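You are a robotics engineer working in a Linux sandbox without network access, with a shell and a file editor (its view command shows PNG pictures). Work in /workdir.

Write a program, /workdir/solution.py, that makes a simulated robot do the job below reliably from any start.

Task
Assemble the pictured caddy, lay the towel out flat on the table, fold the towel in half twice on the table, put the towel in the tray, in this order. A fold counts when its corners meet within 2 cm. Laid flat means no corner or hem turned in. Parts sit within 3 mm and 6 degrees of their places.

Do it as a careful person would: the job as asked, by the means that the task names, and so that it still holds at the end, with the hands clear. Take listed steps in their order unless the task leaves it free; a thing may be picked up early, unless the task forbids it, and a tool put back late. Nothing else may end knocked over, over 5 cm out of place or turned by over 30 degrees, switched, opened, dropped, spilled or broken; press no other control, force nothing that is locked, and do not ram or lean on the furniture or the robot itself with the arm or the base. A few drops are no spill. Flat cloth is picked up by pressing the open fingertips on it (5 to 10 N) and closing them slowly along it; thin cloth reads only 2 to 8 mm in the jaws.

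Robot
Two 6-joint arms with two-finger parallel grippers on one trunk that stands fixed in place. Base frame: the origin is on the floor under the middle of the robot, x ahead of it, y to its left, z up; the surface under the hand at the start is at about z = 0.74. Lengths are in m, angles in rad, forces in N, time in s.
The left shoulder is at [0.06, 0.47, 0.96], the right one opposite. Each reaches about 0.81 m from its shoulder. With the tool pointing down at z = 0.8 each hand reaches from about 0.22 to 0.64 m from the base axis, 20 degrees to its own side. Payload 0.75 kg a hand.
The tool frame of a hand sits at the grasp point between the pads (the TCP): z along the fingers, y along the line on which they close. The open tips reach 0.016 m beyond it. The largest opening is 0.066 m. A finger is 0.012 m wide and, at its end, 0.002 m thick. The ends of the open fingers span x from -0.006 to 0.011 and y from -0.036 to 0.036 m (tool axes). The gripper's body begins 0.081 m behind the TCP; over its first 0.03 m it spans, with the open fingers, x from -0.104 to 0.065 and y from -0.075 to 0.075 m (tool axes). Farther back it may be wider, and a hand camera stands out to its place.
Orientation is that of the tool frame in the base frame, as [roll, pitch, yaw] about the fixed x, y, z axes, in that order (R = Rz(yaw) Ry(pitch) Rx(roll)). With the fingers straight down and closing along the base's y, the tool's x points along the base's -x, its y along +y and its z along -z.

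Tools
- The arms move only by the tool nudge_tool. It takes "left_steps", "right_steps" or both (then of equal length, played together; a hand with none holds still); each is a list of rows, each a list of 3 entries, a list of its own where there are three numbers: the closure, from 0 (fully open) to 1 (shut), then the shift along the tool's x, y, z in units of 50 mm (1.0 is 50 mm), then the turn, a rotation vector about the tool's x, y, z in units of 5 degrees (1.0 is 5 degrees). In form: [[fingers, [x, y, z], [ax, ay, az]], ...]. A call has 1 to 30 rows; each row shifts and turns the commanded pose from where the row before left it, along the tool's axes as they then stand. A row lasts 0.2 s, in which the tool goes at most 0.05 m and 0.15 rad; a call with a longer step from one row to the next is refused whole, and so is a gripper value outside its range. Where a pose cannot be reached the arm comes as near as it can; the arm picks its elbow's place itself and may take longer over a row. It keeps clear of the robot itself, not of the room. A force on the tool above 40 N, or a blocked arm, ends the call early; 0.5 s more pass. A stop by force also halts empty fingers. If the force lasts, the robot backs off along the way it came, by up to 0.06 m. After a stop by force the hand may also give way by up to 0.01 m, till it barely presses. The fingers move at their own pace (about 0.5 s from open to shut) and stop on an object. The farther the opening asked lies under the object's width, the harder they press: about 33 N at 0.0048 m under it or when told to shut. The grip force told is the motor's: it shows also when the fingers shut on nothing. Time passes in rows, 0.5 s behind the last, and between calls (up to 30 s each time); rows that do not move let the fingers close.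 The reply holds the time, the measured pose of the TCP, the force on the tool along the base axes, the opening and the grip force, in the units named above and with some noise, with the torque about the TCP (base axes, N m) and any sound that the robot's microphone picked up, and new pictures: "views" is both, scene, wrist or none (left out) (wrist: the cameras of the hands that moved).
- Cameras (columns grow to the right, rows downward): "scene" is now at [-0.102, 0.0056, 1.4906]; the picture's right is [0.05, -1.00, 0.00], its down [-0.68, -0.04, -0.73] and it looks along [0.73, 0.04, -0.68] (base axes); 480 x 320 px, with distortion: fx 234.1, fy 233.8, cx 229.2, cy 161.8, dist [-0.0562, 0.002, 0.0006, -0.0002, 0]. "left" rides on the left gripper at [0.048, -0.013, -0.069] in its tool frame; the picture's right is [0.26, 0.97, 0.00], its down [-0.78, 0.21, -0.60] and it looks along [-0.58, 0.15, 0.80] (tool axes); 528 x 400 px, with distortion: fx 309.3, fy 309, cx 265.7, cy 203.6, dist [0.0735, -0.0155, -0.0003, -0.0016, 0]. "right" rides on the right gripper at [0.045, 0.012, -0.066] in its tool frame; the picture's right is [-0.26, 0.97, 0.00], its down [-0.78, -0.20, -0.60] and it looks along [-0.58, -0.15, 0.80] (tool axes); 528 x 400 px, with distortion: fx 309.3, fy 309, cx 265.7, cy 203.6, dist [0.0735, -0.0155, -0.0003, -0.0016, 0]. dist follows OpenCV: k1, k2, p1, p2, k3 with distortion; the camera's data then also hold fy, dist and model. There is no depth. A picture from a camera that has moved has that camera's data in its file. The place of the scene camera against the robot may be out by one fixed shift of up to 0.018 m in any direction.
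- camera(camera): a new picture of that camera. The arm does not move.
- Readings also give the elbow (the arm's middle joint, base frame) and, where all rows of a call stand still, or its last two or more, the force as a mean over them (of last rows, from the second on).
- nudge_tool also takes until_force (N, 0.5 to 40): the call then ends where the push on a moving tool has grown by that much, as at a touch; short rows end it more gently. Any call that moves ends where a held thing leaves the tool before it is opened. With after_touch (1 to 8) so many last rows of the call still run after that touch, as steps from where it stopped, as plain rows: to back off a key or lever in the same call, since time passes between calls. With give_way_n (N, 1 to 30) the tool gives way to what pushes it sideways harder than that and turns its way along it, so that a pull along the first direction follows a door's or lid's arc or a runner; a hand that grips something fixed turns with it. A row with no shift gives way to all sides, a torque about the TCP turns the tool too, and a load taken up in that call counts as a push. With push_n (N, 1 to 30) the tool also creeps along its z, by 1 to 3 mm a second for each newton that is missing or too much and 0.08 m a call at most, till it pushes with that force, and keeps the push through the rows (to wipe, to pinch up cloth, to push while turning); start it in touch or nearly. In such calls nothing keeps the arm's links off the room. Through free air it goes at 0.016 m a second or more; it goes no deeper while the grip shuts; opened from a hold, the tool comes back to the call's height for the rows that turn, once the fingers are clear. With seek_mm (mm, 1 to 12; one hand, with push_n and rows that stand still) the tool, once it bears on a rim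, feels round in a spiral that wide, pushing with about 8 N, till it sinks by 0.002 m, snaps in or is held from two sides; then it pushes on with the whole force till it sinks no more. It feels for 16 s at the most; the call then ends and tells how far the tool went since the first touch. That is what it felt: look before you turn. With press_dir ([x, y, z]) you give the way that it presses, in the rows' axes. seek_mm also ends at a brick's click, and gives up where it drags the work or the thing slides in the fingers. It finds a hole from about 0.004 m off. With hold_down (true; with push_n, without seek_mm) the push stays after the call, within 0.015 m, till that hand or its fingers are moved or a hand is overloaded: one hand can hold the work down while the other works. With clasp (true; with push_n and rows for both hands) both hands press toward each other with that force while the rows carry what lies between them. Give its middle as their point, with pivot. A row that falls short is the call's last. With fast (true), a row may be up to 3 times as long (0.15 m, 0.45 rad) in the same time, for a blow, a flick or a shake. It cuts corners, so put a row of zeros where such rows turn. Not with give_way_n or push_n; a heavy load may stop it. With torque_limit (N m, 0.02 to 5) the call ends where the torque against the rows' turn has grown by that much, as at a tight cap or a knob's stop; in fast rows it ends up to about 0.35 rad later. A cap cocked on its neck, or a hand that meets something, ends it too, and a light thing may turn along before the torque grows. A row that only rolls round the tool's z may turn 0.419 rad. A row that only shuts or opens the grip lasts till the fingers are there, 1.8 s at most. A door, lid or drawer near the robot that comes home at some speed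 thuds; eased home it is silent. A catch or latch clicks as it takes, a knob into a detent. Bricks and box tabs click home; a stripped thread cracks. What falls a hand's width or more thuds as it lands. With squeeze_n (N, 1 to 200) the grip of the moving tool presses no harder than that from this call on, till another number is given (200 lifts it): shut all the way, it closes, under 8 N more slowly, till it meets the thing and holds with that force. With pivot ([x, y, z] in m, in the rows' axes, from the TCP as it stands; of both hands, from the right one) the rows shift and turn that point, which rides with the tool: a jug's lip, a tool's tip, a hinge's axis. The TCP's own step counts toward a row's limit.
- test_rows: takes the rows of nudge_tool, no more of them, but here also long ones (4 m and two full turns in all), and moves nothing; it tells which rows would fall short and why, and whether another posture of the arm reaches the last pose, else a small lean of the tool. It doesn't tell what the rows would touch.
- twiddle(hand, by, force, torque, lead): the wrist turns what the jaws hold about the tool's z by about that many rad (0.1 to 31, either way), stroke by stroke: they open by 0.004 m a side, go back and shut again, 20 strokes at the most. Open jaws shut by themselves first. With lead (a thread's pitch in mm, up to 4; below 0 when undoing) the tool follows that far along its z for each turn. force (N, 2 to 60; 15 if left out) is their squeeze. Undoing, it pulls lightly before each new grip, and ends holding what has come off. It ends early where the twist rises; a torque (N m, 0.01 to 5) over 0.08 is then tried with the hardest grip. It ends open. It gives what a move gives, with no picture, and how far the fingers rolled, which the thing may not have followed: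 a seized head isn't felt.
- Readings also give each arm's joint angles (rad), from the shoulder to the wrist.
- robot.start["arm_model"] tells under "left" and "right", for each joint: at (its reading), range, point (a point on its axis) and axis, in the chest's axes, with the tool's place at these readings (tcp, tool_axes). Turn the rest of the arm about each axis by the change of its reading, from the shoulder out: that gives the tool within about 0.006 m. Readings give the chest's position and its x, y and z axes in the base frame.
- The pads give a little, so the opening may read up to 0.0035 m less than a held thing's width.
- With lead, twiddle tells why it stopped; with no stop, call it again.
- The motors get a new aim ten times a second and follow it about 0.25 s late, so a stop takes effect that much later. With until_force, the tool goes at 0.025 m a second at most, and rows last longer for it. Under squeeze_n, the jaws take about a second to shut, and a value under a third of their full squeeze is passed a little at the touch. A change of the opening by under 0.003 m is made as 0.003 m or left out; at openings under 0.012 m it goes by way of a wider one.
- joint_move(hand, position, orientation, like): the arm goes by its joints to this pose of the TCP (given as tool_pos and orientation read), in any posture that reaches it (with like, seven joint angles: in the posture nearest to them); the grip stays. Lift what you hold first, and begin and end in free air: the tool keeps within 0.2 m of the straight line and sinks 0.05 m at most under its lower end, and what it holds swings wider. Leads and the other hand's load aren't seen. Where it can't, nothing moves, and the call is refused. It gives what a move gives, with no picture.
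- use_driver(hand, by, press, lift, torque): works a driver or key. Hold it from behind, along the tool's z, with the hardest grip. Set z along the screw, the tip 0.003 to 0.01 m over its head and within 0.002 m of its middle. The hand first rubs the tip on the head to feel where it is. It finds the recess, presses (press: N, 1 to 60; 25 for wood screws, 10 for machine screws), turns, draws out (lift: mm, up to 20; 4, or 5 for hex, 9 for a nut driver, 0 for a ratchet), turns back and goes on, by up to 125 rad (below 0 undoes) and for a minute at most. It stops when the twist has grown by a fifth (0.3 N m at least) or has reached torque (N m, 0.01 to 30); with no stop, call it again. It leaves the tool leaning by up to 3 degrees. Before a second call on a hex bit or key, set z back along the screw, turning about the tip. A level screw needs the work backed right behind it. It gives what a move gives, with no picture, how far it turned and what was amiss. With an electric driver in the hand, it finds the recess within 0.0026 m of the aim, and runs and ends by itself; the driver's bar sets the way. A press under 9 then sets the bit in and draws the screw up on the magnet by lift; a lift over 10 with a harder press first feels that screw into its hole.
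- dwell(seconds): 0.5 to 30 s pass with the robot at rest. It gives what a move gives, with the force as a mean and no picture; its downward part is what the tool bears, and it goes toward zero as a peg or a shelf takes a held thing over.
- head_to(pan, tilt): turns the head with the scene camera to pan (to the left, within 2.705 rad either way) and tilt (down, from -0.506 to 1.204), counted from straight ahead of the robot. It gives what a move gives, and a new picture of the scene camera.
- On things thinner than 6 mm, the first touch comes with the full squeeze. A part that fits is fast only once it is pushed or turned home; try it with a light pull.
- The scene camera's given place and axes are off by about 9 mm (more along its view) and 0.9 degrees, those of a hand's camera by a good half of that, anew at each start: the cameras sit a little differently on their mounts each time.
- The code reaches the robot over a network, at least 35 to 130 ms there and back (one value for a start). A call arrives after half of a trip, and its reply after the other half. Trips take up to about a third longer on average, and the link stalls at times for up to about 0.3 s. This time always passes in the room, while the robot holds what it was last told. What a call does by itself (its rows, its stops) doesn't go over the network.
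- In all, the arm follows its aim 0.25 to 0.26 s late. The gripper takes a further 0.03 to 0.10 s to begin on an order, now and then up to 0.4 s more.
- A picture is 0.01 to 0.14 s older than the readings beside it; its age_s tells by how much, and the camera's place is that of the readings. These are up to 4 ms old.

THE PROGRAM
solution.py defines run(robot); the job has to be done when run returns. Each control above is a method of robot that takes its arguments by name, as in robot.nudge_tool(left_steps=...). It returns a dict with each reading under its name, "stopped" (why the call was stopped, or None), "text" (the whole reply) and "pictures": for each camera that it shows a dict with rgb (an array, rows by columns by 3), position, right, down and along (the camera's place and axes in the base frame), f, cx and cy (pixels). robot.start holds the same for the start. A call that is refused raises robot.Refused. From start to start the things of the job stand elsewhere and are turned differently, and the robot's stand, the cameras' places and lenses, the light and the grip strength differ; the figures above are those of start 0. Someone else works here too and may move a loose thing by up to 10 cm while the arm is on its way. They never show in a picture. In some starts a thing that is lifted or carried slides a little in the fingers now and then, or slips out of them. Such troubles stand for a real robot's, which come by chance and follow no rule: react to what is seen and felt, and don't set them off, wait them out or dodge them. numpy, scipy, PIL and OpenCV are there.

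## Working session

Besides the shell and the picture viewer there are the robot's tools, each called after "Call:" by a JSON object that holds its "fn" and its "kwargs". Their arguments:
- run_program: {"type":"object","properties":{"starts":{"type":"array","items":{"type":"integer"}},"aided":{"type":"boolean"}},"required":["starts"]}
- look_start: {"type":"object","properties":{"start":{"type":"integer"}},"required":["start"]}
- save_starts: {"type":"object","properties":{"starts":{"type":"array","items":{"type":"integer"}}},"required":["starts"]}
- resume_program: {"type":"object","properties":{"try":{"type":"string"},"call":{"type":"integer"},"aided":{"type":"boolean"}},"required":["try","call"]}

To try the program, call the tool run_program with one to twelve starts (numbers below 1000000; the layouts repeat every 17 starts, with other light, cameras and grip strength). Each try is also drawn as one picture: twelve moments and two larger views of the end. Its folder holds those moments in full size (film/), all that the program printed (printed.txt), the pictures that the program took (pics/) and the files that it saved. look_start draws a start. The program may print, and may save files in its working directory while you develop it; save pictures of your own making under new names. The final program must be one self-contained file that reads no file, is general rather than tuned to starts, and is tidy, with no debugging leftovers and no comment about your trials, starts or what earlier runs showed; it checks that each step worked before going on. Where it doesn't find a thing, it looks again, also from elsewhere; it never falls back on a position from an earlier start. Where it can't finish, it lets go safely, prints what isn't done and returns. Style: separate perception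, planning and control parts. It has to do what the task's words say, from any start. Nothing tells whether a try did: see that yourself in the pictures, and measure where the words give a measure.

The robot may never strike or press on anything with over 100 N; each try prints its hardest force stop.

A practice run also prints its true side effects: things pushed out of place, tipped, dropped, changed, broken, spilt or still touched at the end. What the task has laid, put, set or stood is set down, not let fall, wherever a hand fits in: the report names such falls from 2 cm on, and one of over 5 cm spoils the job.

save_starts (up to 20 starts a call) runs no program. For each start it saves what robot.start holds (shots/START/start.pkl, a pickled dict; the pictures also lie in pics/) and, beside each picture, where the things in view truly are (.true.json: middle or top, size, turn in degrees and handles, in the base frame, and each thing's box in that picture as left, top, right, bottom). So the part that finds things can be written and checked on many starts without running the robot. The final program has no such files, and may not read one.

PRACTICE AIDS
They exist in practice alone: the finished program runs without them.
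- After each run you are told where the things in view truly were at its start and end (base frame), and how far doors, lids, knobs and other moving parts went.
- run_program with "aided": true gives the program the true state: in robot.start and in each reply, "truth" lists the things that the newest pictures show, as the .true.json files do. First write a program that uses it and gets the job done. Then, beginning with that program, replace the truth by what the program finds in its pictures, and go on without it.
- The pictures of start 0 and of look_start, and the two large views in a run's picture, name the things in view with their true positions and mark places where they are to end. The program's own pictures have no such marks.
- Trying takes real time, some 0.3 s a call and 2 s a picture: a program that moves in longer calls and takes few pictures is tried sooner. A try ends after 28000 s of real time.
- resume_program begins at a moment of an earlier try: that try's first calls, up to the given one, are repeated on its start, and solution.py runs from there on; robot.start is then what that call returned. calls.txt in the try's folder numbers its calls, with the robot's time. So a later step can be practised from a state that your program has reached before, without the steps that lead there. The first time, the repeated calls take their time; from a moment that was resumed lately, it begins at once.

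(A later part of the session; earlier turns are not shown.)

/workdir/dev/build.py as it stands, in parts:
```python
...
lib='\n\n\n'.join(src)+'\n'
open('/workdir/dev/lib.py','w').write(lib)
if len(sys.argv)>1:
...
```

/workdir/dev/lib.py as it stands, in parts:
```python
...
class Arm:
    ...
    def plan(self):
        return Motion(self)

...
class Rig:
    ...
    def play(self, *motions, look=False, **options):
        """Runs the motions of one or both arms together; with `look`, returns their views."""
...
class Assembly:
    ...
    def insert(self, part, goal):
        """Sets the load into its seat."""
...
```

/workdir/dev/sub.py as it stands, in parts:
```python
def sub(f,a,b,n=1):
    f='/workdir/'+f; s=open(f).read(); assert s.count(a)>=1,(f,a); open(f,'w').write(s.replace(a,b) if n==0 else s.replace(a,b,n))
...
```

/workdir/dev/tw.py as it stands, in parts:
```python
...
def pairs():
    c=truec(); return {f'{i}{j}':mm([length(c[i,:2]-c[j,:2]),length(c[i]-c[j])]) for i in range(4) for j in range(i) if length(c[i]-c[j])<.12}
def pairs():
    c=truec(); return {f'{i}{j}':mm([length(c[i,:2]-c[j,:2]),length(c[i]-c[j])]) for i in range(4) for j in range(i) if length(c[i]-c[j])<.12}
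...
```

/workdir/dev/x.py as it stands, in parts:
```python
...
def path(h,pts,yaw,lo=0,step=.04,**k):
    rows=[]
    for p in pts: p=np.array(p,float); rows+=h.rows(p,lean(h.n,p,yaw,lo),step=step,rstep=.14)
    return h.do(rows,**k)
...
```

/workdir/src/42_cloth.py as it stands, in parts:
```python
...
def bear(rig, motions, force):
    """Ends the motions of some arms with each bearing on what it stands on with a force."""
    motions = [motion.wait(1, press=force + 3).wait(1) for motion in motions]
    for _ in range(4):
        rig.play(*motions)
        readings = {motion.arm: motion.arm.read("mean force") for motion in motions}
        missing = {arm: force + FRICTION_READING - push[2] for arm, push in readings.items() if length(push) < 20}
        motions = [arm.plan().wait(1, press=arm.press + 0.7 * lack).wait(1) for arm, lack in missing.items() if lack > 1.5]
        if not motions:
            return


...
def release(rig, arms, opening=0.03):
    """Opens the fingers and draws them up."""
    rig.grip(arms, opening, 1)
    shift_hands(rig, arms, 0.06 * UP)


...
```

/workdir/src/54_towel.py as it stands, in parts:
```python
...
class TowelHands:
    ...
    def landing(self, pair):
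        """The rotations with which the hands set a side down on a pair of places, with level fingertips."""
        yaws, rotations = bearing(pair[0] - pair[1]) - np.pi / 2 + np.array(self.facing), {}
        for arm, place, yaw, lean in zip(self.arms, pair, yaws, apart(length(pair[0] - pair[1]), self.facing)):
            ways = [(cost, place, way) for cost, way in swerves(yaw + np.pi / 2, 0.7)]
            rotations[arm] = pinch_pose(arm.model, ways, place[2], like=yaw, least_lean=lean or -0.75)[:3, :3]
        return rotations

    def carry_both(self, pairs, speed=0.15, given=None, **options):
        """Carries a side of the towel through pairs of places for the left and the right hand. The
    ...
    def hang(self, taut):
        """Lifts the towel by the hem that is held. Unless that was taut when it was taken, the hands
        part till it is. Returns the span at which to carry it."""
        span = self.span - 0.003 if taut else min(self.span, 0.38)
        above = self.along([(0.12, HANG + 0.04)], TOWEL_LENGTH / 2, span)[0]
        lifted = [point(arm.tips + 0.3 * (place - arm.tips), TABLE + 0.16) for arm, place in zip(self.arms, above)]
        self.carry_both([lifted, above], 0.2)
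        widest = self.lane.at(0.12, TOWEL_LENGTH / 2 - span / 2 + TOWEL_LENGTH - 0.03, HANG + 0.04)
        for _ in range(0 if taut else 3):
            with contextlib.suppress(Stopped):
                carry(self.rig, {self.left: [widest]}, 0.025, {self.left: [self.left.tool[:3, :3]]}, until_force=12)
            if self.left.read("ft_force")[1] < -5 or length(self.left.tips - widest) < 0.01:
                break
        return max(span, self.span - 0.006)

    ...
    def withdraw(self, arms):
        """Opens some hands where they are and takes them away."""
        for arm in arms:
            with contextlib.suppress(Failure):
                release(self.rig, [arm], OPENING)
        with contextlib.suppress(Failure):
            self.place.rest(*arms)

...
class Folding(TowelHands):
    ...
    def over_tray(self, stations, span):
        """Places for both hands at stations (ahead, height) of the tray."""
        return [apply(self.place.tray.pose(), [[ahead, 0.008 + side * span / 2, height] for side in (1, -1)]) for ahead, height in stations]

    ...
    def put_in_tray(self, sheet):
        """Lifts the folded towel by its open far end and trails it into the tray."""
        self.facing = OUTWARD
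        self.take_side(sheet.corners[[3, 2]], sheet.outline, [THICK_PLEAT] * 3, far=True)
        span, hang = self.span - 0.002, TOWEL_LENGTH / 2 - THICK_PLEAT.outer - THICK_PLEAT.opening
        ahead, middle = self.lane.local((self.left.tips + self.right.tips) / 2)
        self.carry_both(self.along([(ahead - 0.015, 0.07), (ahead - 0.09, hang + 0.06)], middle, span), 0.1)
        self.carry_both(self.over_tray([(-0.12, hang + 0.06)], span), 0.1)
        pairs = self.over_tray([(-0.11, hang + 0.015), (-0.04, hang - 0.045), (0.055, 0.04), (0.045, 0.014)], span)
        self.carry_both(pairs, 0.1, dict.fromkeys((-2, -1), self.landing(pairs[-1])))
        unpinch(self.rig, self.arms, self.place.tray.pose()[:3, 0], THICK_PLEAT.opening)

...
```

```bash
cd /workdir; cat > /tmp/e.py <<'EOF'
import sys; sys.path.insert(0,'/workdir/dev')
from sub import *
sub('src/54_towel.py','''        pairs = self.over_tray([(-0.11, hang + 0.015), (-0.04, hang - 0.045), (0.055, 0.04), (0.045, 0.014)], span)
        self.carry_both(pairs, 0.1, dict.fromkeys((-2, -1), self.landing(pairs[-1])))
''','''        *pairs, opened = self.over_tray([(-0.11, hang + 0.015), (-0.04, hang - 0.045), (0.055, 0.04), (0.045, 0.014), (0.072, 0.012)], span)
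        self.carry_both(pairs, 0.1, dict.fromkeys((-2, -1), self.landing(opened)))
''')
sub('src/42_cloth.py','''    with contextlib.suppress(Stopped):
        bear(rig, [arm.plan() for arm in arms], 3.0)''','''    with contextlib.suppress(Failure):
        bear(rig, [arm.plan() for arm in arms], 3.0)''')
sub('src/42_cloth.py','''        rig.play(*motions)
    release(rig, arms, opening)
''','''        rig.play(*motions)
    release(rig, arms, opening)
''')
EOF
python3 /tmp/e.py; python3 dev/build.py; dev/r.sh fake 3 15 16 2>&1 | grep -E '==|tray'; python3 dev/build.py y1
```

```text
== 3
    tray [ 0.471 -0.082  0.74 ] -0.27 shift [0. 0. 0.] gap 0.03
   trayL ok 0 [([-0.036, 0.452], 17), ([-0.049, -0.672], 18)]
   trayR ok 0 [([-0.036, 0.452], 17), ([-0.049, -0.672], 18)]
   tray ok 28 [([0.306, -0.127], 46), ([0.278, -0.246], 32)]
     in tray [array([0.065, 0.077, 0.074]), array([ 0.071, -0.045,  0.074])]
== 15
    tray [ 0.501 -0.298  0.74 ] -0.13 shift [-0.084  0.14   0.   ] gap 0.064
   trayL ok 14 [([-0.035, 0.654], 15), ([-0.048, -0.451], 17)]
   trayR ok 15 [([-0.035, 0.654], 15), ([-0.048, -0.451], 17)]
   tray ok 28 [([0.252, 0.024], 49), ([0.238, -0.098], 32)]
     in tray [array([0.067, 0.076, 0.074]), array([ 0.071, -0.047,  0.074])]
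== 16
    tray [ 0.497 -0.27   0.74 ] -0.12 shift [-0.032  0.14   0.   ] gap 0.023
   trayL ok 15 [([-0.08, 0.609], 17), ([-0.095, -0.492], 17)]
   trayR ok 15 [([-0.08, 0.609], 17), ([-0.095, -0.492], 17)]
   tray ok 28 [([0.243, 0.01], 49), ([0.235, -0.112], 32)]
     in tray [array([0.065, 0.077, 0.074]), array([ 0.071, -0.045,  0.074])]
```

Call:
{"fn": "resume_program", "kwargs": {"try": "054_start3", "call": 64, "aided": true}}

```text
start 3: the program ran to its end; ended at 224 s after 34 calls; force stops 0; side effects: none; picture: runs/060_start3/film.png
truly, at the start (base frame, m): sink caddy middle [0.319, -0.424, 0.751], turned -62.0 degrees; soap grid middle [0.44, -0.306, 0.758], turned 89.0 degrees; brush cup middle [0.454, -0.474, 0.77], turned -71.0 degrees; olive soap middle [0.566, -0.333, 0.76], turned -179.0 degrees; pot brush middle [0.552, -0.405, 0.79], turned 113.0 degrees; towel middle [0.513, 0.357, 0.765], its own corners [[0.578, 0.318, 0.742], [0.455, 0.25, 0.769], [0.497, 0.309, 0.809], [0.583, 0.545, 0.741]], 24% lying open; table top [0.645, -0.31, 0.74], turned 90.0 degrees; towel tray top [0.469, -0.088, 0.744], turned -106.0 degrees; tray middle [0.469, -0.088, 0.754], turned -106.0 degrees; yellow soap board middle [0.505, -0.365, 0.744], turned -90.0 degrees
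truly, at the end (base frame, m): sink caddy middle [0.319, -0.424, 0.751], turned -62.0 degrees; soap grid middle [0.44, -0.306, 0.758], turned 89.0 degrees; brush cup middle [0.454, -0.474, 0.77], turned -71.0 degrees; olive soap middle [0.566, -0.333, 0.76], turned -179.0 degrees; pot brush middle [0.552, -0.405, 0.79], turned 113.0 degrees; towel middle [0.341, 0.308, 0.744], its own corners [[0.299, 0.075, 0.741], [0.333, 0.075, 0.743], [0.252, 0.537, 0.743], [0.242, 0.535, 0.742]], 48% lying open; table top [0.645, -0.31, 0.74], turned 90.0 degrees; towel tray top [0.469, -0.088, 0.744], turned -106.0 degrees
```

```bash
cd /workdir; cat runs/060_start3/notes.txt; cat dev/t80.py dev/t73.py; ls runs/060_start3/pics
```

```text
began 08:58:52
survey # 1 t 154 [[596, 63, 1], [273, 91, 1], [299, 561, 1], [632, 535, 1]] open 0.98 top 0.752
  sheet [467, 321, 470, 335] yaw -4 flaw 9 blunt [4, 5, 5, 5] ang [91, 89, 92, 95] area 1.0
  hem 464 wav 7 [91, 89] True area 1.0
  pinch # 11 l [40, 18] at [336, 521] ax -3 lean 0 w 0.0024 c 2 [-12, 35, -13] []
  pinch # 12 r [40, 18] at [313, 121] ax 177 lean 23 w 0.0024 c 1 [-33, -27, -8] []
  hang [404, 404] [-3.0, -2.0, -5.0]
  hem 468 wav 13 [93, 80] True area 0.98
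  aim at [[250, 547], [311, 79]] true [[326, 83], [474, 110], [466, 574], [253, 545]] shift 3
  before unpinch # 18 t 192 [[326, 84, 1], [376, 90, 3], [294, 555, 2], [253, 544, 4]] open 0.5 top 0.773
   tips [[313, 516, 5], [365, 119, 13]] [0.0024, 0.0021]
  after unpinch # 28 t 204 [[300, 80, 1], [334, 80, 3], [249, 541, 3], [239, 539, 2]] open 0.48 top 0.767
survey # 31 t 212 [[300, 80, 1], [334, 80, 3], [249, 541, 3], [239, 539, 2]] open 0.48 top 0.767
  sheet [466, 145, 480, 159] yaw 3 flaw 16 blunt [1, 3, 6, 5] ang [104, 97, 83, 78] area 0.5
DONE fold_sheet # 31 t 212 {'10': [34, 34], '32': [10, 10]} 0.48
  closeup # 32 fold_sheet
  closeup # 33 fold_sheet
wall 229 cpu 3
# t80.py RUNS pattern cols scale: the hand pictures named by 'closeup #' notes, with the true corners
from d import *
import re,glob
ims=[]; sc=float(sys.argv[4])
for run in [d.split('/')[-1] for r in sys.argv[1].split(',') for d in sorted(glob.glob(f'/workdir/runs/{r}' if '_' in r else f'/workdir/runs/{r}_*'))]:
    ns=[int(m[1]) for l in open(f'/workdir/runs/{run}/notes.txt') if (m:=re.search(r'closeup # (\d+)',l)) and re.search(sys.argv[2],l)]
    if not ns: continue
    rig,V,T=load(run)
    for n in ns:
        v=[v for v in V['left']+V['right'] if v.call<=n]; v=max(v,key=lambda v:v.call)
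        c=apply(rig.w.toMine,v.truth['towel']['own_corners']); uv=v.project(c)
        k=[i for i in range(4) if 0<uv[i,0]<528 and 0<uv[i,1]<400]; k=sorted(k,key=lambda i:length(c[i]-v.eye()))[:1] or [0]
        im,f=crop(v,c[k[0]],70,sc); im=flip(im)
        for i in range(4):
            u=im.shape[0]-1-f(uv[i]); cv2.circle(im,tuple(u.astype(int)),2,(255,0,0),-1); cv2.putText(im,f'{i}:{(c[i,2]-.74)*1000:.0f}',tuple((u+[4,-4]).astype(int)),0,.4,(255,0,0))
        cv2.putText(im,f'{run.split("start")[1]} #{n}',(2,11),0,.45,(0,0,0)); ims.append(im)
tile(ims,int(sys.argv[3]))
# t73.py RUN pattern scale cols [max per start]: the scene picture of the first survey after each matching note
from d import *
import re,glob
ims=[]; sc=float(sys.argv[3])
for run in [d.split('/')[-1] for r in sys.argv[1].split(',') for d in sorted(glob.glob(f'/workdir/runs/{r}' if '_' in r else f'/workdir/runs/{r}_*'))]:
    L=readlog(run); lines=open(f'/workdir/runs/{run}/notes.txt').read().split('\n'); cnt=0
    for j,line in enumerate(lines):
        if not re.search(sys.argv[2],line): continue
        m=next((m for l in lines[j:] if (m:=re.match(r'survey # (\d+)',l))),None)
        cnt+=1
        if not m or cnt>int((sys.argv+[99])[5]): continue
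        i=next(i for i in range(int(m[1]),-1,-1) if 'scene' in L[i][2].get('pictures',{})); p=L[i][2]['pictures']['scene']
        t=[t for t in L[i][2].get('truth',[]) if t['name']=='towel']; U=[]
        for c in (t[0]['own_corners'] if t else []):
            d=np.array(c)-p['position']; u=np.array([d@p['right'],d@p['down']])/(d@p['along']); u*=1-.056*u@u; U.append(u*p['f']+[p['cx'],p['cy']])
        x0,y0=(np.mean(U,0)-[105,55]).astype(int).clip(0,None) if U else (40,100)
        im=cv2.resize(np.ascontiguousarray(p['rgb'][y0:y0+115,x0:x0+210,::-1]),None,fx=sc,fy=sc,interpolation=cv2.INTER_CUBIC)
        for k,u in enumerate(U): cv2.putText(im,str(k),tuple(((u-[x0,y0])*sc+[-3,4]).astype(int)),0,.35,(255,0,0))
        cv2.putText(im,f'{run.split("start")[1]} #{i} {line.strip()[:14]}',(2,11),0,.4,(0,255,255)); ims.append(im)
tile(ims,int(sys.argv[4]))
086_scene.json
086_scene.png
087_scene.json
087_scene.png
090_left.json
090_left.png
090_right.json
090_right.png
098_scene.json
098_scene.png
099_left.json
099_left.png
100_right.json
100_right.png
104_scene.json
104_scene.png
106_scene.json
106_scene.png
107_left.json
107_left.png
108_right.json
108_right.png
117_scene.json
117_scene.png
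120_scene.json
120_scene.png
121_left.json
121_left.png
122_left.json
122_left.png
```

View /workdir/runs/060_start3/film.png

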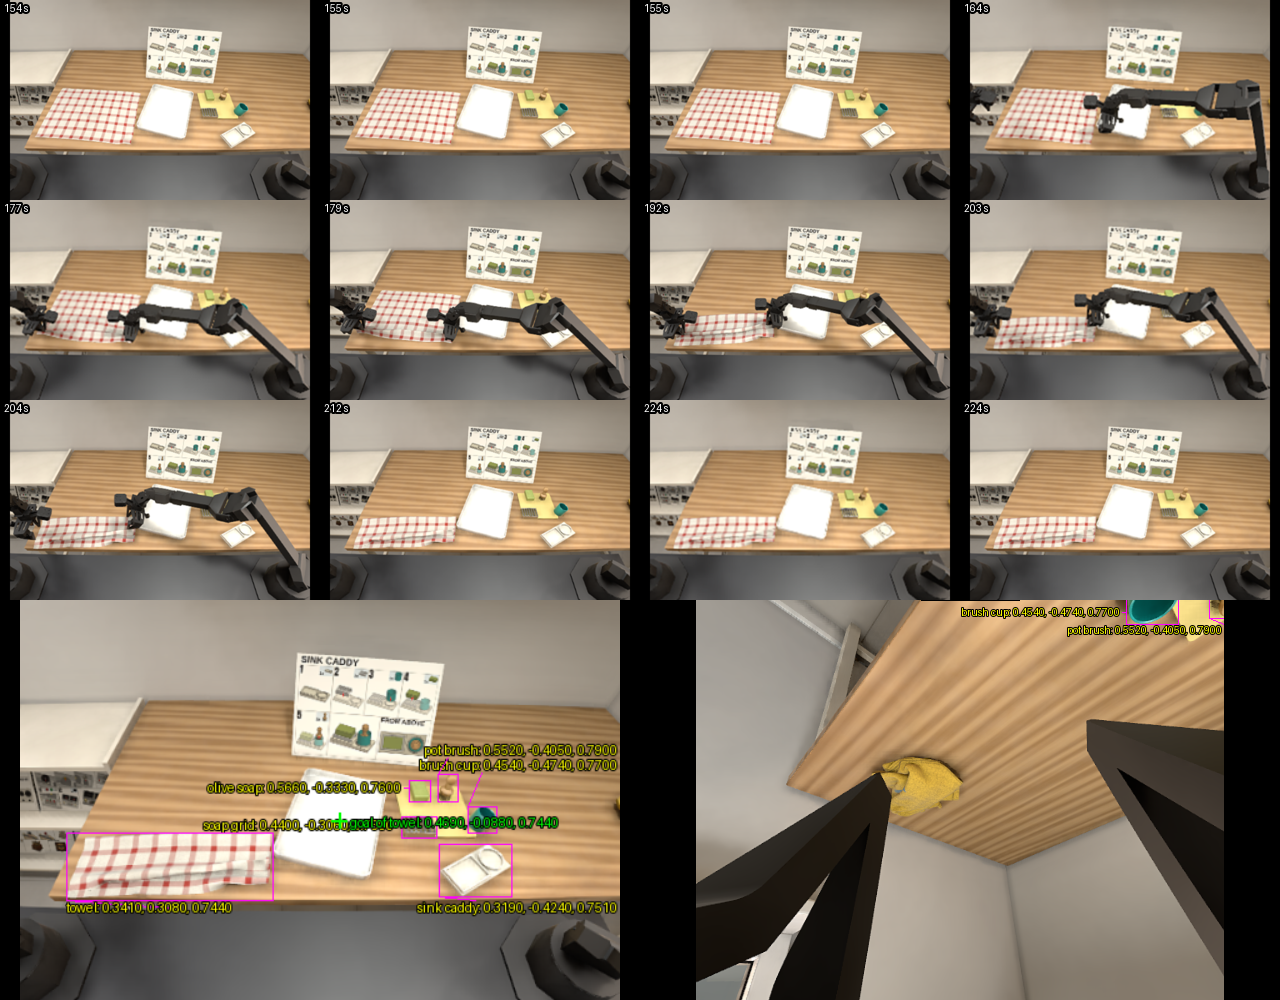

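```bash
cd /workdir; python3 - <<'EOF'
import cv2,numpy as np
P='runs/060_start3/pics/'
def sc(n): 
    im=cv2.imread(P+n+'_scene.png')[110:250,20:260]; return cv2.resize(im,None,fx=2.2,fy=2.2,interpolation=cv2.INTER_CUBIC)
def hd(n): return cv2.resize(cv2.imread(P+n+'.png')[::-1,::-1],(528,400))
a=np.hstack([sc('104'),sc('106'),sc('120')]); b=np.hstack([hd('099_left'),hd('107_left'),hd('108_right')]); c=np.hstack([hd('100_right'),hd('121_left'),hd('122_left')])
cv2.imwrite('view/a.png',np.vstack([a,b,c]))
EOF
```

```text
(no output)
```

View /workdir/view/a.png

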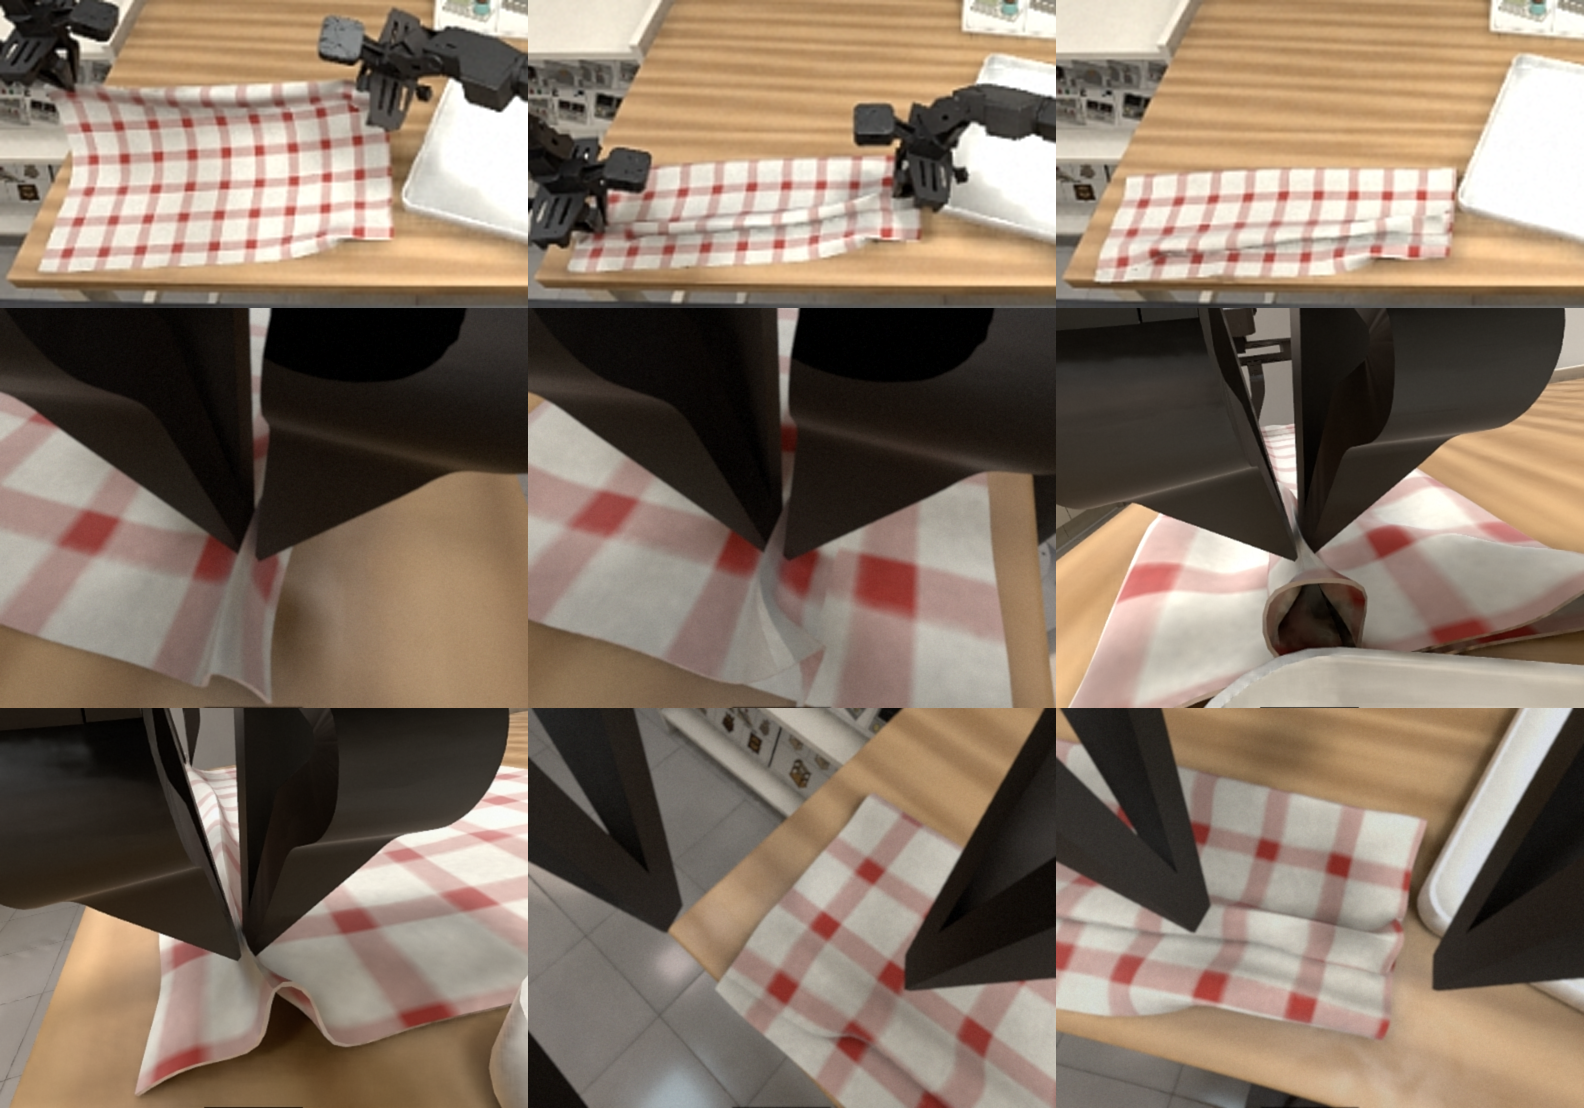

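```bash
cd /workdir; grep -n "Bite\|BITE" /tmp/src_054/*.py | head -30; sed -n '/^class Folding/,/def turn_round/p' /tmp/src_054/54_towel.py; cat dev/t102.py; python3 dev/t102.py 054,051 2>&1 | tail -70
```

```text
/tmp/src_054/42_cloth.py:12:Bite = collections.namedtuple("Bite", "opening outer tilt sweep thinnest flap insets")
/tmp/src_054/42_cloth.py:13:SMALL_BITE = Bite(0.03, -0.006, 0.08, 0.0, 0.001, 0.016, (0.03, 0.03))
/tmp/src_054/42_cloth.py:14:WIDE_BITE = Bite(0.038, -0.006, 0.06, 0.0, 0.001, 0.022, (0.03, 0.03))
/tmp/src_054/42_cloth.py:15:PLEAT = Bite(0.04, 0.012, 0.0, 0.0, 0.001, 0.03, (0.035, 0.035))
/tmp/src_054/42_cloth.py:16:TWO_EDGES = Bite(0.032, -0.006, 0.1, 0.02, 0.0019, 0.024, (0.015, 0.028))
/tmp/src_054/42_cloth.py:17:FOUR_EDGES = Bite(0.04, -0.006, 0.15, 0.024, 0.0034, 0.03, (0.017, 0.028))
/tmp/src_054/54_towel.py:9:BITES = (WIDE_BITE, WIDE_BITE, SMALL_BITE, PLEAT)  # for one layer, in the order in which they are tried
/tmp/src_054/54_towel.py:72:    def tip_pinch(self, arm, tip, outline, bite=WIDE_BITE):
/tmp/src_054/54_towel.py:84:        for bite in BITES:
/tmp/src_054/54_towel.py:373:                    self.take_side(outline, BITES)
/tmp/src_054/54_towel.py:422:        self.fold(sheet.outline, TOWEL_WIDTH / 2, (SMALL_BITE, WIDE_BITE, WIDE_BITE), OUTWARD, TABLE + 0.002)
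class Folding(TowelHands):
    """Folds the flat towel twice and puts it in the tray."""

    def fold(self, outline, half, bites, facing, level):
        """Lays the near side on the far one. Lifting the near side first draws the far one to where
        the right hand reaches it."""
        corners, taken = self.take_side(outline, bites, facing)
        tips, width = np.array([arm.tips[:2] for arm in self.arms]), length(corners[0] - corners[1])
        insets = (tips - corners) @ unit(corners[0] - corners[1])
        middle, span = self.lane.local(tips.mean(0))[1], self.span - 0.002
        far = min(0.035 + half, self.farthest(middle - span / 2 + 0.01, 0.007))
        hands, lift = far - half - 0.02, 1.4 * half - taken.mean()
        self.carry_both(self.along([(hands, 0.4 * lift)], middle, span))
        for _ in range(4):
            self.carry_both(self.along([(hands, lift), (hands, half - 0.04), (far - 0.12, 0.075)], middle, span))
            views = self.carry_both(self.along([(far - 0.085, 0.04)], middle, span), 0.12, look=True)
            guesses = np.array(self.along([(far, 0)], middle - insets.mean(), width)[0])[:, :2]
            if pairs := self.fold_end(views, guesses, insets, taken, level):
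                return self.set_down(pairs, 0.1, unit(np.cross(pairs[-1][0] - pairs[-1][1], UP)))
            lift, middle = lift + 0.02, max(middle - 0.015, width / 2 - 0.015)
        raise Failure("the towel's far side did not come within reach")

    def fold_end(self, views, guesses, insets, taken, level):
        """The last pairs of places of a fold, from what the hands see ahead of them; None if they are not within reach."""
        outlines = []
        for view, arm in zip(views, self.arms):
            with contextlib.suppress(Failure):
                outlines.append(Outline([view], Chart(arm.tips + [0.025, -0.16, 0], arm.tips + [0.17, 0.16, 0], 0.001), self.place))
        with contextlib.suppress(Failure):
            goals = far_corners(outlines, guesses, self.lane.yaw)
            across = unit(goals[0] - goals[1])
            ahead = np.array([across[1], -across[0]])
            goals += np.outer(insets, across) - np.outer(taken, ahead)
            pairs = [[point(goal - back * ahead, level + height) for goal in goals] for back, height in ((0.025, 0.025), (0.0, 0.005))]
            if self.landing(pairs[-1]) and self.landing(np.add(pairs[-1], point(0.6 * WIPE * ahead, 0))):
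                return pairs
        return None

    def fold_sheet(self, sheet):
        self.fold(sheet.outline, TOWEL_WIDTH / 2, (SMALL_BITE, WIDE_BITE, WIDE_BITE), OUTWARD, TABLE + 0.002)

    def fold_strip(self, sheet):
        self.fold(sheet.outline, TOWEL_LENGTH / 2, [TWO_EDGES] * 3, RIGHTWARD, TABLE + 0.005)

    def turn_round(self, sheet, spots, goal, angle, rotations):
# each single-layer side pinch: corner height before, offset after the pinch, and what became of it after release
import re,glob,sys,ast
import numpy as np
for f in sorted(sum([glob.glob(f'/workdir/runs/{r}_start*/notes.txt') for r in sys.argv[1:]],[])):
    L=open(f).read().split('\n'); last=None; cur={}; tips=None
    for i,l in enumerate(L):
        m=re.match(r'survey # (\d+) t \d+ (\[\[.*\]\])',l)
        if m:
            c=np.array(ast.literal_eval(m[2]))
            if tips is not None and len(cur)==2:
                kind='fold' if any('far #' in x for x in L[i-8:i]) else 'fling'
                for s,(n,b,w,k,d,z0,lean,ins) in cur.items():
                    t=tips[min(len(tips)-1,'lr'.index(s))]; e=c[k]-t; o=c[{0:1,1:0,2:3,3:2}[k]]
                    if b[0] in(30,38): print(f.split('/')[3][:3],f.split('start')[1].split('/')[0].rjust(2),n.rjust(4),kind.ljust(5),s,b[0],'lean',lean.rjust(2),'c',k,'z0',str(z0).rjust(2),'in',str(ins).rjust(10),'w',w,'held',str(d).ljust(15),'out',int(e[0]*(1 if kind=='fold' else -1)),'z',c[k][2],('ERR %s'%(c[k]-o) if kind=='fold' else ''))
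            last=c; cur={}; tips=None
        m=re.match(r'  pinch # (\d+) (\w) (\[.*?\]) at (\[.*?\]) ax \S+ lean (\d+) w (\S+) c (\d) (\[.*?\])',l)
        if m and last is not None: k=int(m[7]); cur[m[2]]=(m[1],eval(m[3]),m[6],k,eval(m[8]),last[k][2],m[5],(np.array(eval(m[4]))-last[k][:2]).tolist())
        m=re.match(r'   tips (.*)',l)
        if m: tips=np.array(eval(m[1]))
```

```bash
cd /workdir; cat dev/exp/w10.py
```

```text
after(Folding,'slide_tray',lambda r,s,g:note('  tray at',mm(s.place.tray.place),round(s.place.tray.yaw,2),'goal',mm(g)))
def closeups(s,arm,places,tag):
    try:
        for p in places: s.look_down(arm,[p]); note('  closeup #',W.rig.robot.n,tag)
    except Failure as e: note('no closeup',e)
    W.rest(arm)
def inward(sh,idx,by=.03): return [sh.corners[i]+by*1.4*unit(sh.corners.mean(0)-sh.corners[i]) for i in idx]
def _advance(s,sheet,step,size):
    for _ in range(3):
        try: step(sheet)
        except Failure as failure: report(failure); s.let_go()
        before,sheet=sheet,Sheet(s.survey()); spread('DONE '+step.__name__)
        if sheet.measures(*size,.045):
            if step.__name__!='turn_packet': closeups(s,s.left,inward(sheet,(3,2)) if step.__name__=='fold_sheet' else inward(sheet,(2,))+[sheet.corners.mean(0)],step.__name__)
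            return sheet
        if not sheet.measures(*before.sides[:2]): break
    raise Failure('the towel does not lie as it should')
Folding.advance=_advance
def _tray(r,s,sh):
    W.rest(*s.arms); corners(W,'tray'); spread('TRAY'); note('  local',mm(apply(inverse(W.tray.pose()),truec())))
    closeups(s,s.right,[W.tray.place,truec().mean(0)],'tray')
after(Folding,'put_in_tray',_tray)
FL=[0]
after(Spreading,'fling_flat',lambda *a:FL.__setitem__(0,FL[0]+1))
_flat=Sheet.flat
Sheet.flat=property(lambda s:(note('  strict',_flat.fget(s)),_flat.fget(s) or FL[0]>=2 and s.measures(TOWEL_LENGTH,TOWEL_WIDTH,.026) or FL[0]>=4 and s.measures(TOWEL_LENGTH,TOWEL_WIDTH,.04))[1])
def _laid(r,s,**k):
    spread('FLAT'); FL[0]=1; closeups(s,s.left,inward(Sheet(r),(0,3,2,1),.02),'flat')
after(Spreading,'lay_flat',_laid)
@guarded
def run(robot):
    global BITES,SMALL_BITE,WIDE_BITE
    rig,w=setup(robot); note('began',time.strftime('%H:%M:%S'))
    LIMIT[1]=2400; inset=.036 if w.number in (1,2,6,10,15,22) else .027
    SMALL_BITE,WIDE_BITE=[b._replace(insets=(inset,inset)) for b in (SMALL_BITE,WIDE_BITE)]; BITES=(WIDE_BITE,WIDE_BITE,SMALL_BITE,PLEAT)
    note('variant',BITES[0])
    for _ in range(5):
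        try: put_towel_away(w); spread('END')
        except Failure as e: report(e)
```

```bash
cd /workdir; python3 dev/t102.py 054 051 050 048 2>&1 | grep ' fold ' ; for s in 26 3 4 8 22; do echo == $s; grep -A3 -B6 'before wipe' runs/054_start$s/notes.txt | grep -B9 -A3 -m3 'far #' | cut -c1-190 | head -0; grep -E 'FLAT|DONE|TRAY|far #' runs/054_start$s/notes.txt | cut -c1-200; done
```

```text
050 22  316 fold  l 30 lean  0 c 2 z0  1 in  [18, -11] w 0.0022 held [-2, 10, -2]    out 4 z 6 ERR [-49  11 -13]
050 22  329 fold  r 30 lean  0 c 1 z0  1 in    [7, 13] w 0.0019 held [-13, -7, -11]  out 7 z 21 ERR [-26   7  12]
051  0  181 fold  l 30 lean 10 c 3 z0 13 in   [3, -13] w 0.0016 held [-1, 14, 19]    out 14 z 4 ERR [-10  -2   3]
051  0  182 fold  r 30 lean  5 c 0 z0  5 in    [6, 16] w 0.0014 held [0, -15, -1]    out 21 z 11 ERR [ 15   8 -10]
051  1  198 fold  l 30 lean  7 c 3 z0 14 in   [4, -11] w 0.002 held [0, 11, 21]     out 17 z 3 ERR [-5 -1  2]
051  1  199 fold  r 30 lean 10 c 0 z0  1 in    [5, 13] w 0.002 held [2, -8, 1]      out 15 z 3 ERR [-2 12  2]
051 10  219 fold  l 38 lean  3 c 1 z0  1 in  [15, -10] w 0.0018 held [-2, 2, 1]      out 19 z 14 ERR [ -8 -18  13]
051 10  220 fold  r 38 lean  4 c 2 z0 13 in    [9, 10] w 0.0018 held [-1, -12, 17]   out 20 z 12 ERR [ 5 -8  2]
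051 16  292 fold  l 30 lean  5 c 3 z0 12 in   [6, -16] w 0.0015 held [-1, 11, 15]    out 14 z 3 ERR [-16  -2  -2]
051 16  293 fold  r 30 lean  5 c 0 z0  3 in    [8, 12] w 0.0015 held [-1, -3, 13]    out 12 z 14 ERR [-1 -6  2]
051  2  280 fold  l 38 lean 12 c 0 z0  4 in  [14, -16] w 0.0015 held [-2, 13, 16]    out 13 z 11 ERR [-14   4   5]
051  2  281 fold  r 38 lean  3 c 3 z0  1 in     [6, 3] w 0.0018 held [1, 0, 1]       out 19 z 13 ERR [-2 20 12]
051 26  127 fold  l 38 lean 15 c 2 z0  2 in  [14, -14] w 0.0019 held [-1, 15, 16]    out 20 z 11 ERR [-5  4 10]
051 26  128 fold  r 38 lean  3 c 1 z0 17 in   [13, 12] w 0.0016 held [0, 0, 22]      out 37 z 11 ERR [ 0  1 10]
051  6  104 fold  l 38 lean  9 c 2 z0  8 in  [14, -20] w 0.0027 held [-2, 23, 12]    out 23 z 16 ERR [-3  5 15]
051  6  105 fold  r 38 lean  3 c 1 z0  1 in    [11, 5] w 0.0018 held [-1, 3, 3]      out 23 z 13 ERR [ 5 32 12]
051  6  395 fold  l 38 lean  9 c 0 z0  3 in  [10, -14] w 0.0024 held [-1, 5, 8]      out 17 z 12 ERR [-12   4  11]
051  6  396 fold  r 38 lean  3 c 3 z0  1 in     [7, 2] w 0.0021 held [-1, 16, 9]     out 28 z 13 ERR [-17  13  12]
051  8  161 fold  l 30 lean 12 c 2 z0  1 in  [18, -12] w 0.002 held [-2, 16, 5]     out 16 z 17 ERR [ 3 -1 16]
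051  8  162 fold  r 30 lean  5 c 1 z0  1 in     [0, 5] w 0.002 held [-1, -2, 1]     out 14 z 11 ERR [ 3 29  9]
054 10  109 fold  l 30 lean  5 c 3 z0 13 in   [9, -30] w 0.0018 held [2, 19, 21]     out 16 z 1 ERR [ 5 -8  0]
054 10  110 fold  r 30 lean 10 c 0 z0 25 in   [15, 24] w 0.0024 held [-6, -10, 13]   out 46 z 21 ERR [ 7 31 16]
054 26  211 fold  l 30 lean 12 c 0 z0  6 in   [8, -26] w 0.0016 held [0, 28, 13]     out 12 z 5 ERR [-4  0  4]
054 26  212 fold  r 30 lean  7 c 3 z0  6 in    [8, 27] w 0.0019 held [-5, -18, 17]   out 16 z 7 ERR [4 7 6]
054  3   80 fold  l 30 lean 15 c 2 z0  1 in   [9, -30] w 0.0021 held [-12, 22, -5]   out 6 z 16 ERR [-7 -2 15]
054  3   81 fold  r 30 lean 15 c 1 z0  1 in    [9, 24] w 0.0018 held [1, -16, -5]    out 2 z 13 ERR [-21  14  12]
054  8  119 fold  l 30 lean  5 c 3 z0 13 in   [7, -19] w 0.001 held [0, 17, 19]     out 8 z 36 ERR [-29 -14  35]
054  8  120 fold  r 30 lean  5 c 0 z0 19 in    [4, 24] w 0.002 held [-4, -14, 21]   out -4 z 37 ERR [-30  17  36]
== 26
FLAT # 197 t 496 {} 0.99
  far # 215 [[444, 528], [457, 61]] guess [[444, 524], [446, 56]] true [[365, 523], [440, 527], [451, 56], [363, 66]]
DONE fold_sheet # 223 t 560 {'10': [4, 6], '32': [8, 10]} 0.51
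DONE turn_strip # 248 t 649 {'10': [3, 5], '32': [6, 9]} 0.5
  far # 264 [[534, 223], [517, 56]] guess [[505, 242], [506, 74]] true [[515, 62], [515, 58], [422, 81], [422, 74]]
DONE fold_strip # 272 t 697 {'10': [4, 4], '20': [4, 11], '21': [8, 14], '30': [7, 9], '31': [4, 8], '32': [11, 12]} 0.26
== 3
FLAT # 64 t 154 {} 0.98
  far # 84 [[437, 567], [458, 97]] guess [[444, 560], [447, 90]] true [[459, 97], [366, 101], [349, 555], [434, 566]]
DONE fold_sheet # 92 t 223 {'10': [25, 28], '32': [7, 17]} 0.51
DONE turn_strip # 107 t 291 {'10': [25, 27], '32': [3, 3]} 0.44
  far # 136 [[475, 243], [470, 82]] guess [[471, 262], [472, 101]] true [[390, 115], [392, 112], [473, 79], [473, 81]]
DONE fold_strip # 144 t 357 {'10': [19, 20], '20': [13, 14], '21': [9, 9], '30': [12, 15], '31': [8, 8], '32': [1, 1]} 0.26
DONE turn_packet # 158 t 401 {'10': [26, 26], '20': [19, 20], '21': [8, 8], '30': [20, 21], '31': [6, 6], '32': [2, 2]} 0.26
== 4
== 8
FLAT # 95 t 230 {} 0.98
DONE fold_sheet # 111 t 273 {} 0.98
  far # 123 [[462, 497], [439, 30]] guess [[452, 508], [451, 40]] true [[363, 50], [434, 24], [458, 495], [366, 496]]
DONE fold_sheet # 131 t 324 {'10': [34, 50], '32': [32, 48]} 0.49
DONE turn_strip # 146 t 385 {'10': [47, 52], '32': [31, 46]} 0.47
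DONE fold_strip # 196 t 464 {'10': [49, 52], '32': [31, 46]} 0.46
DONE fold_strip # 247 t 540 {'10': [53, 54], '32': [30, 46]} 0.45
DONE fold_strip # 263 t 578 {'10': [66, 67], '32': [31, 47]} 0.44
== 22
```

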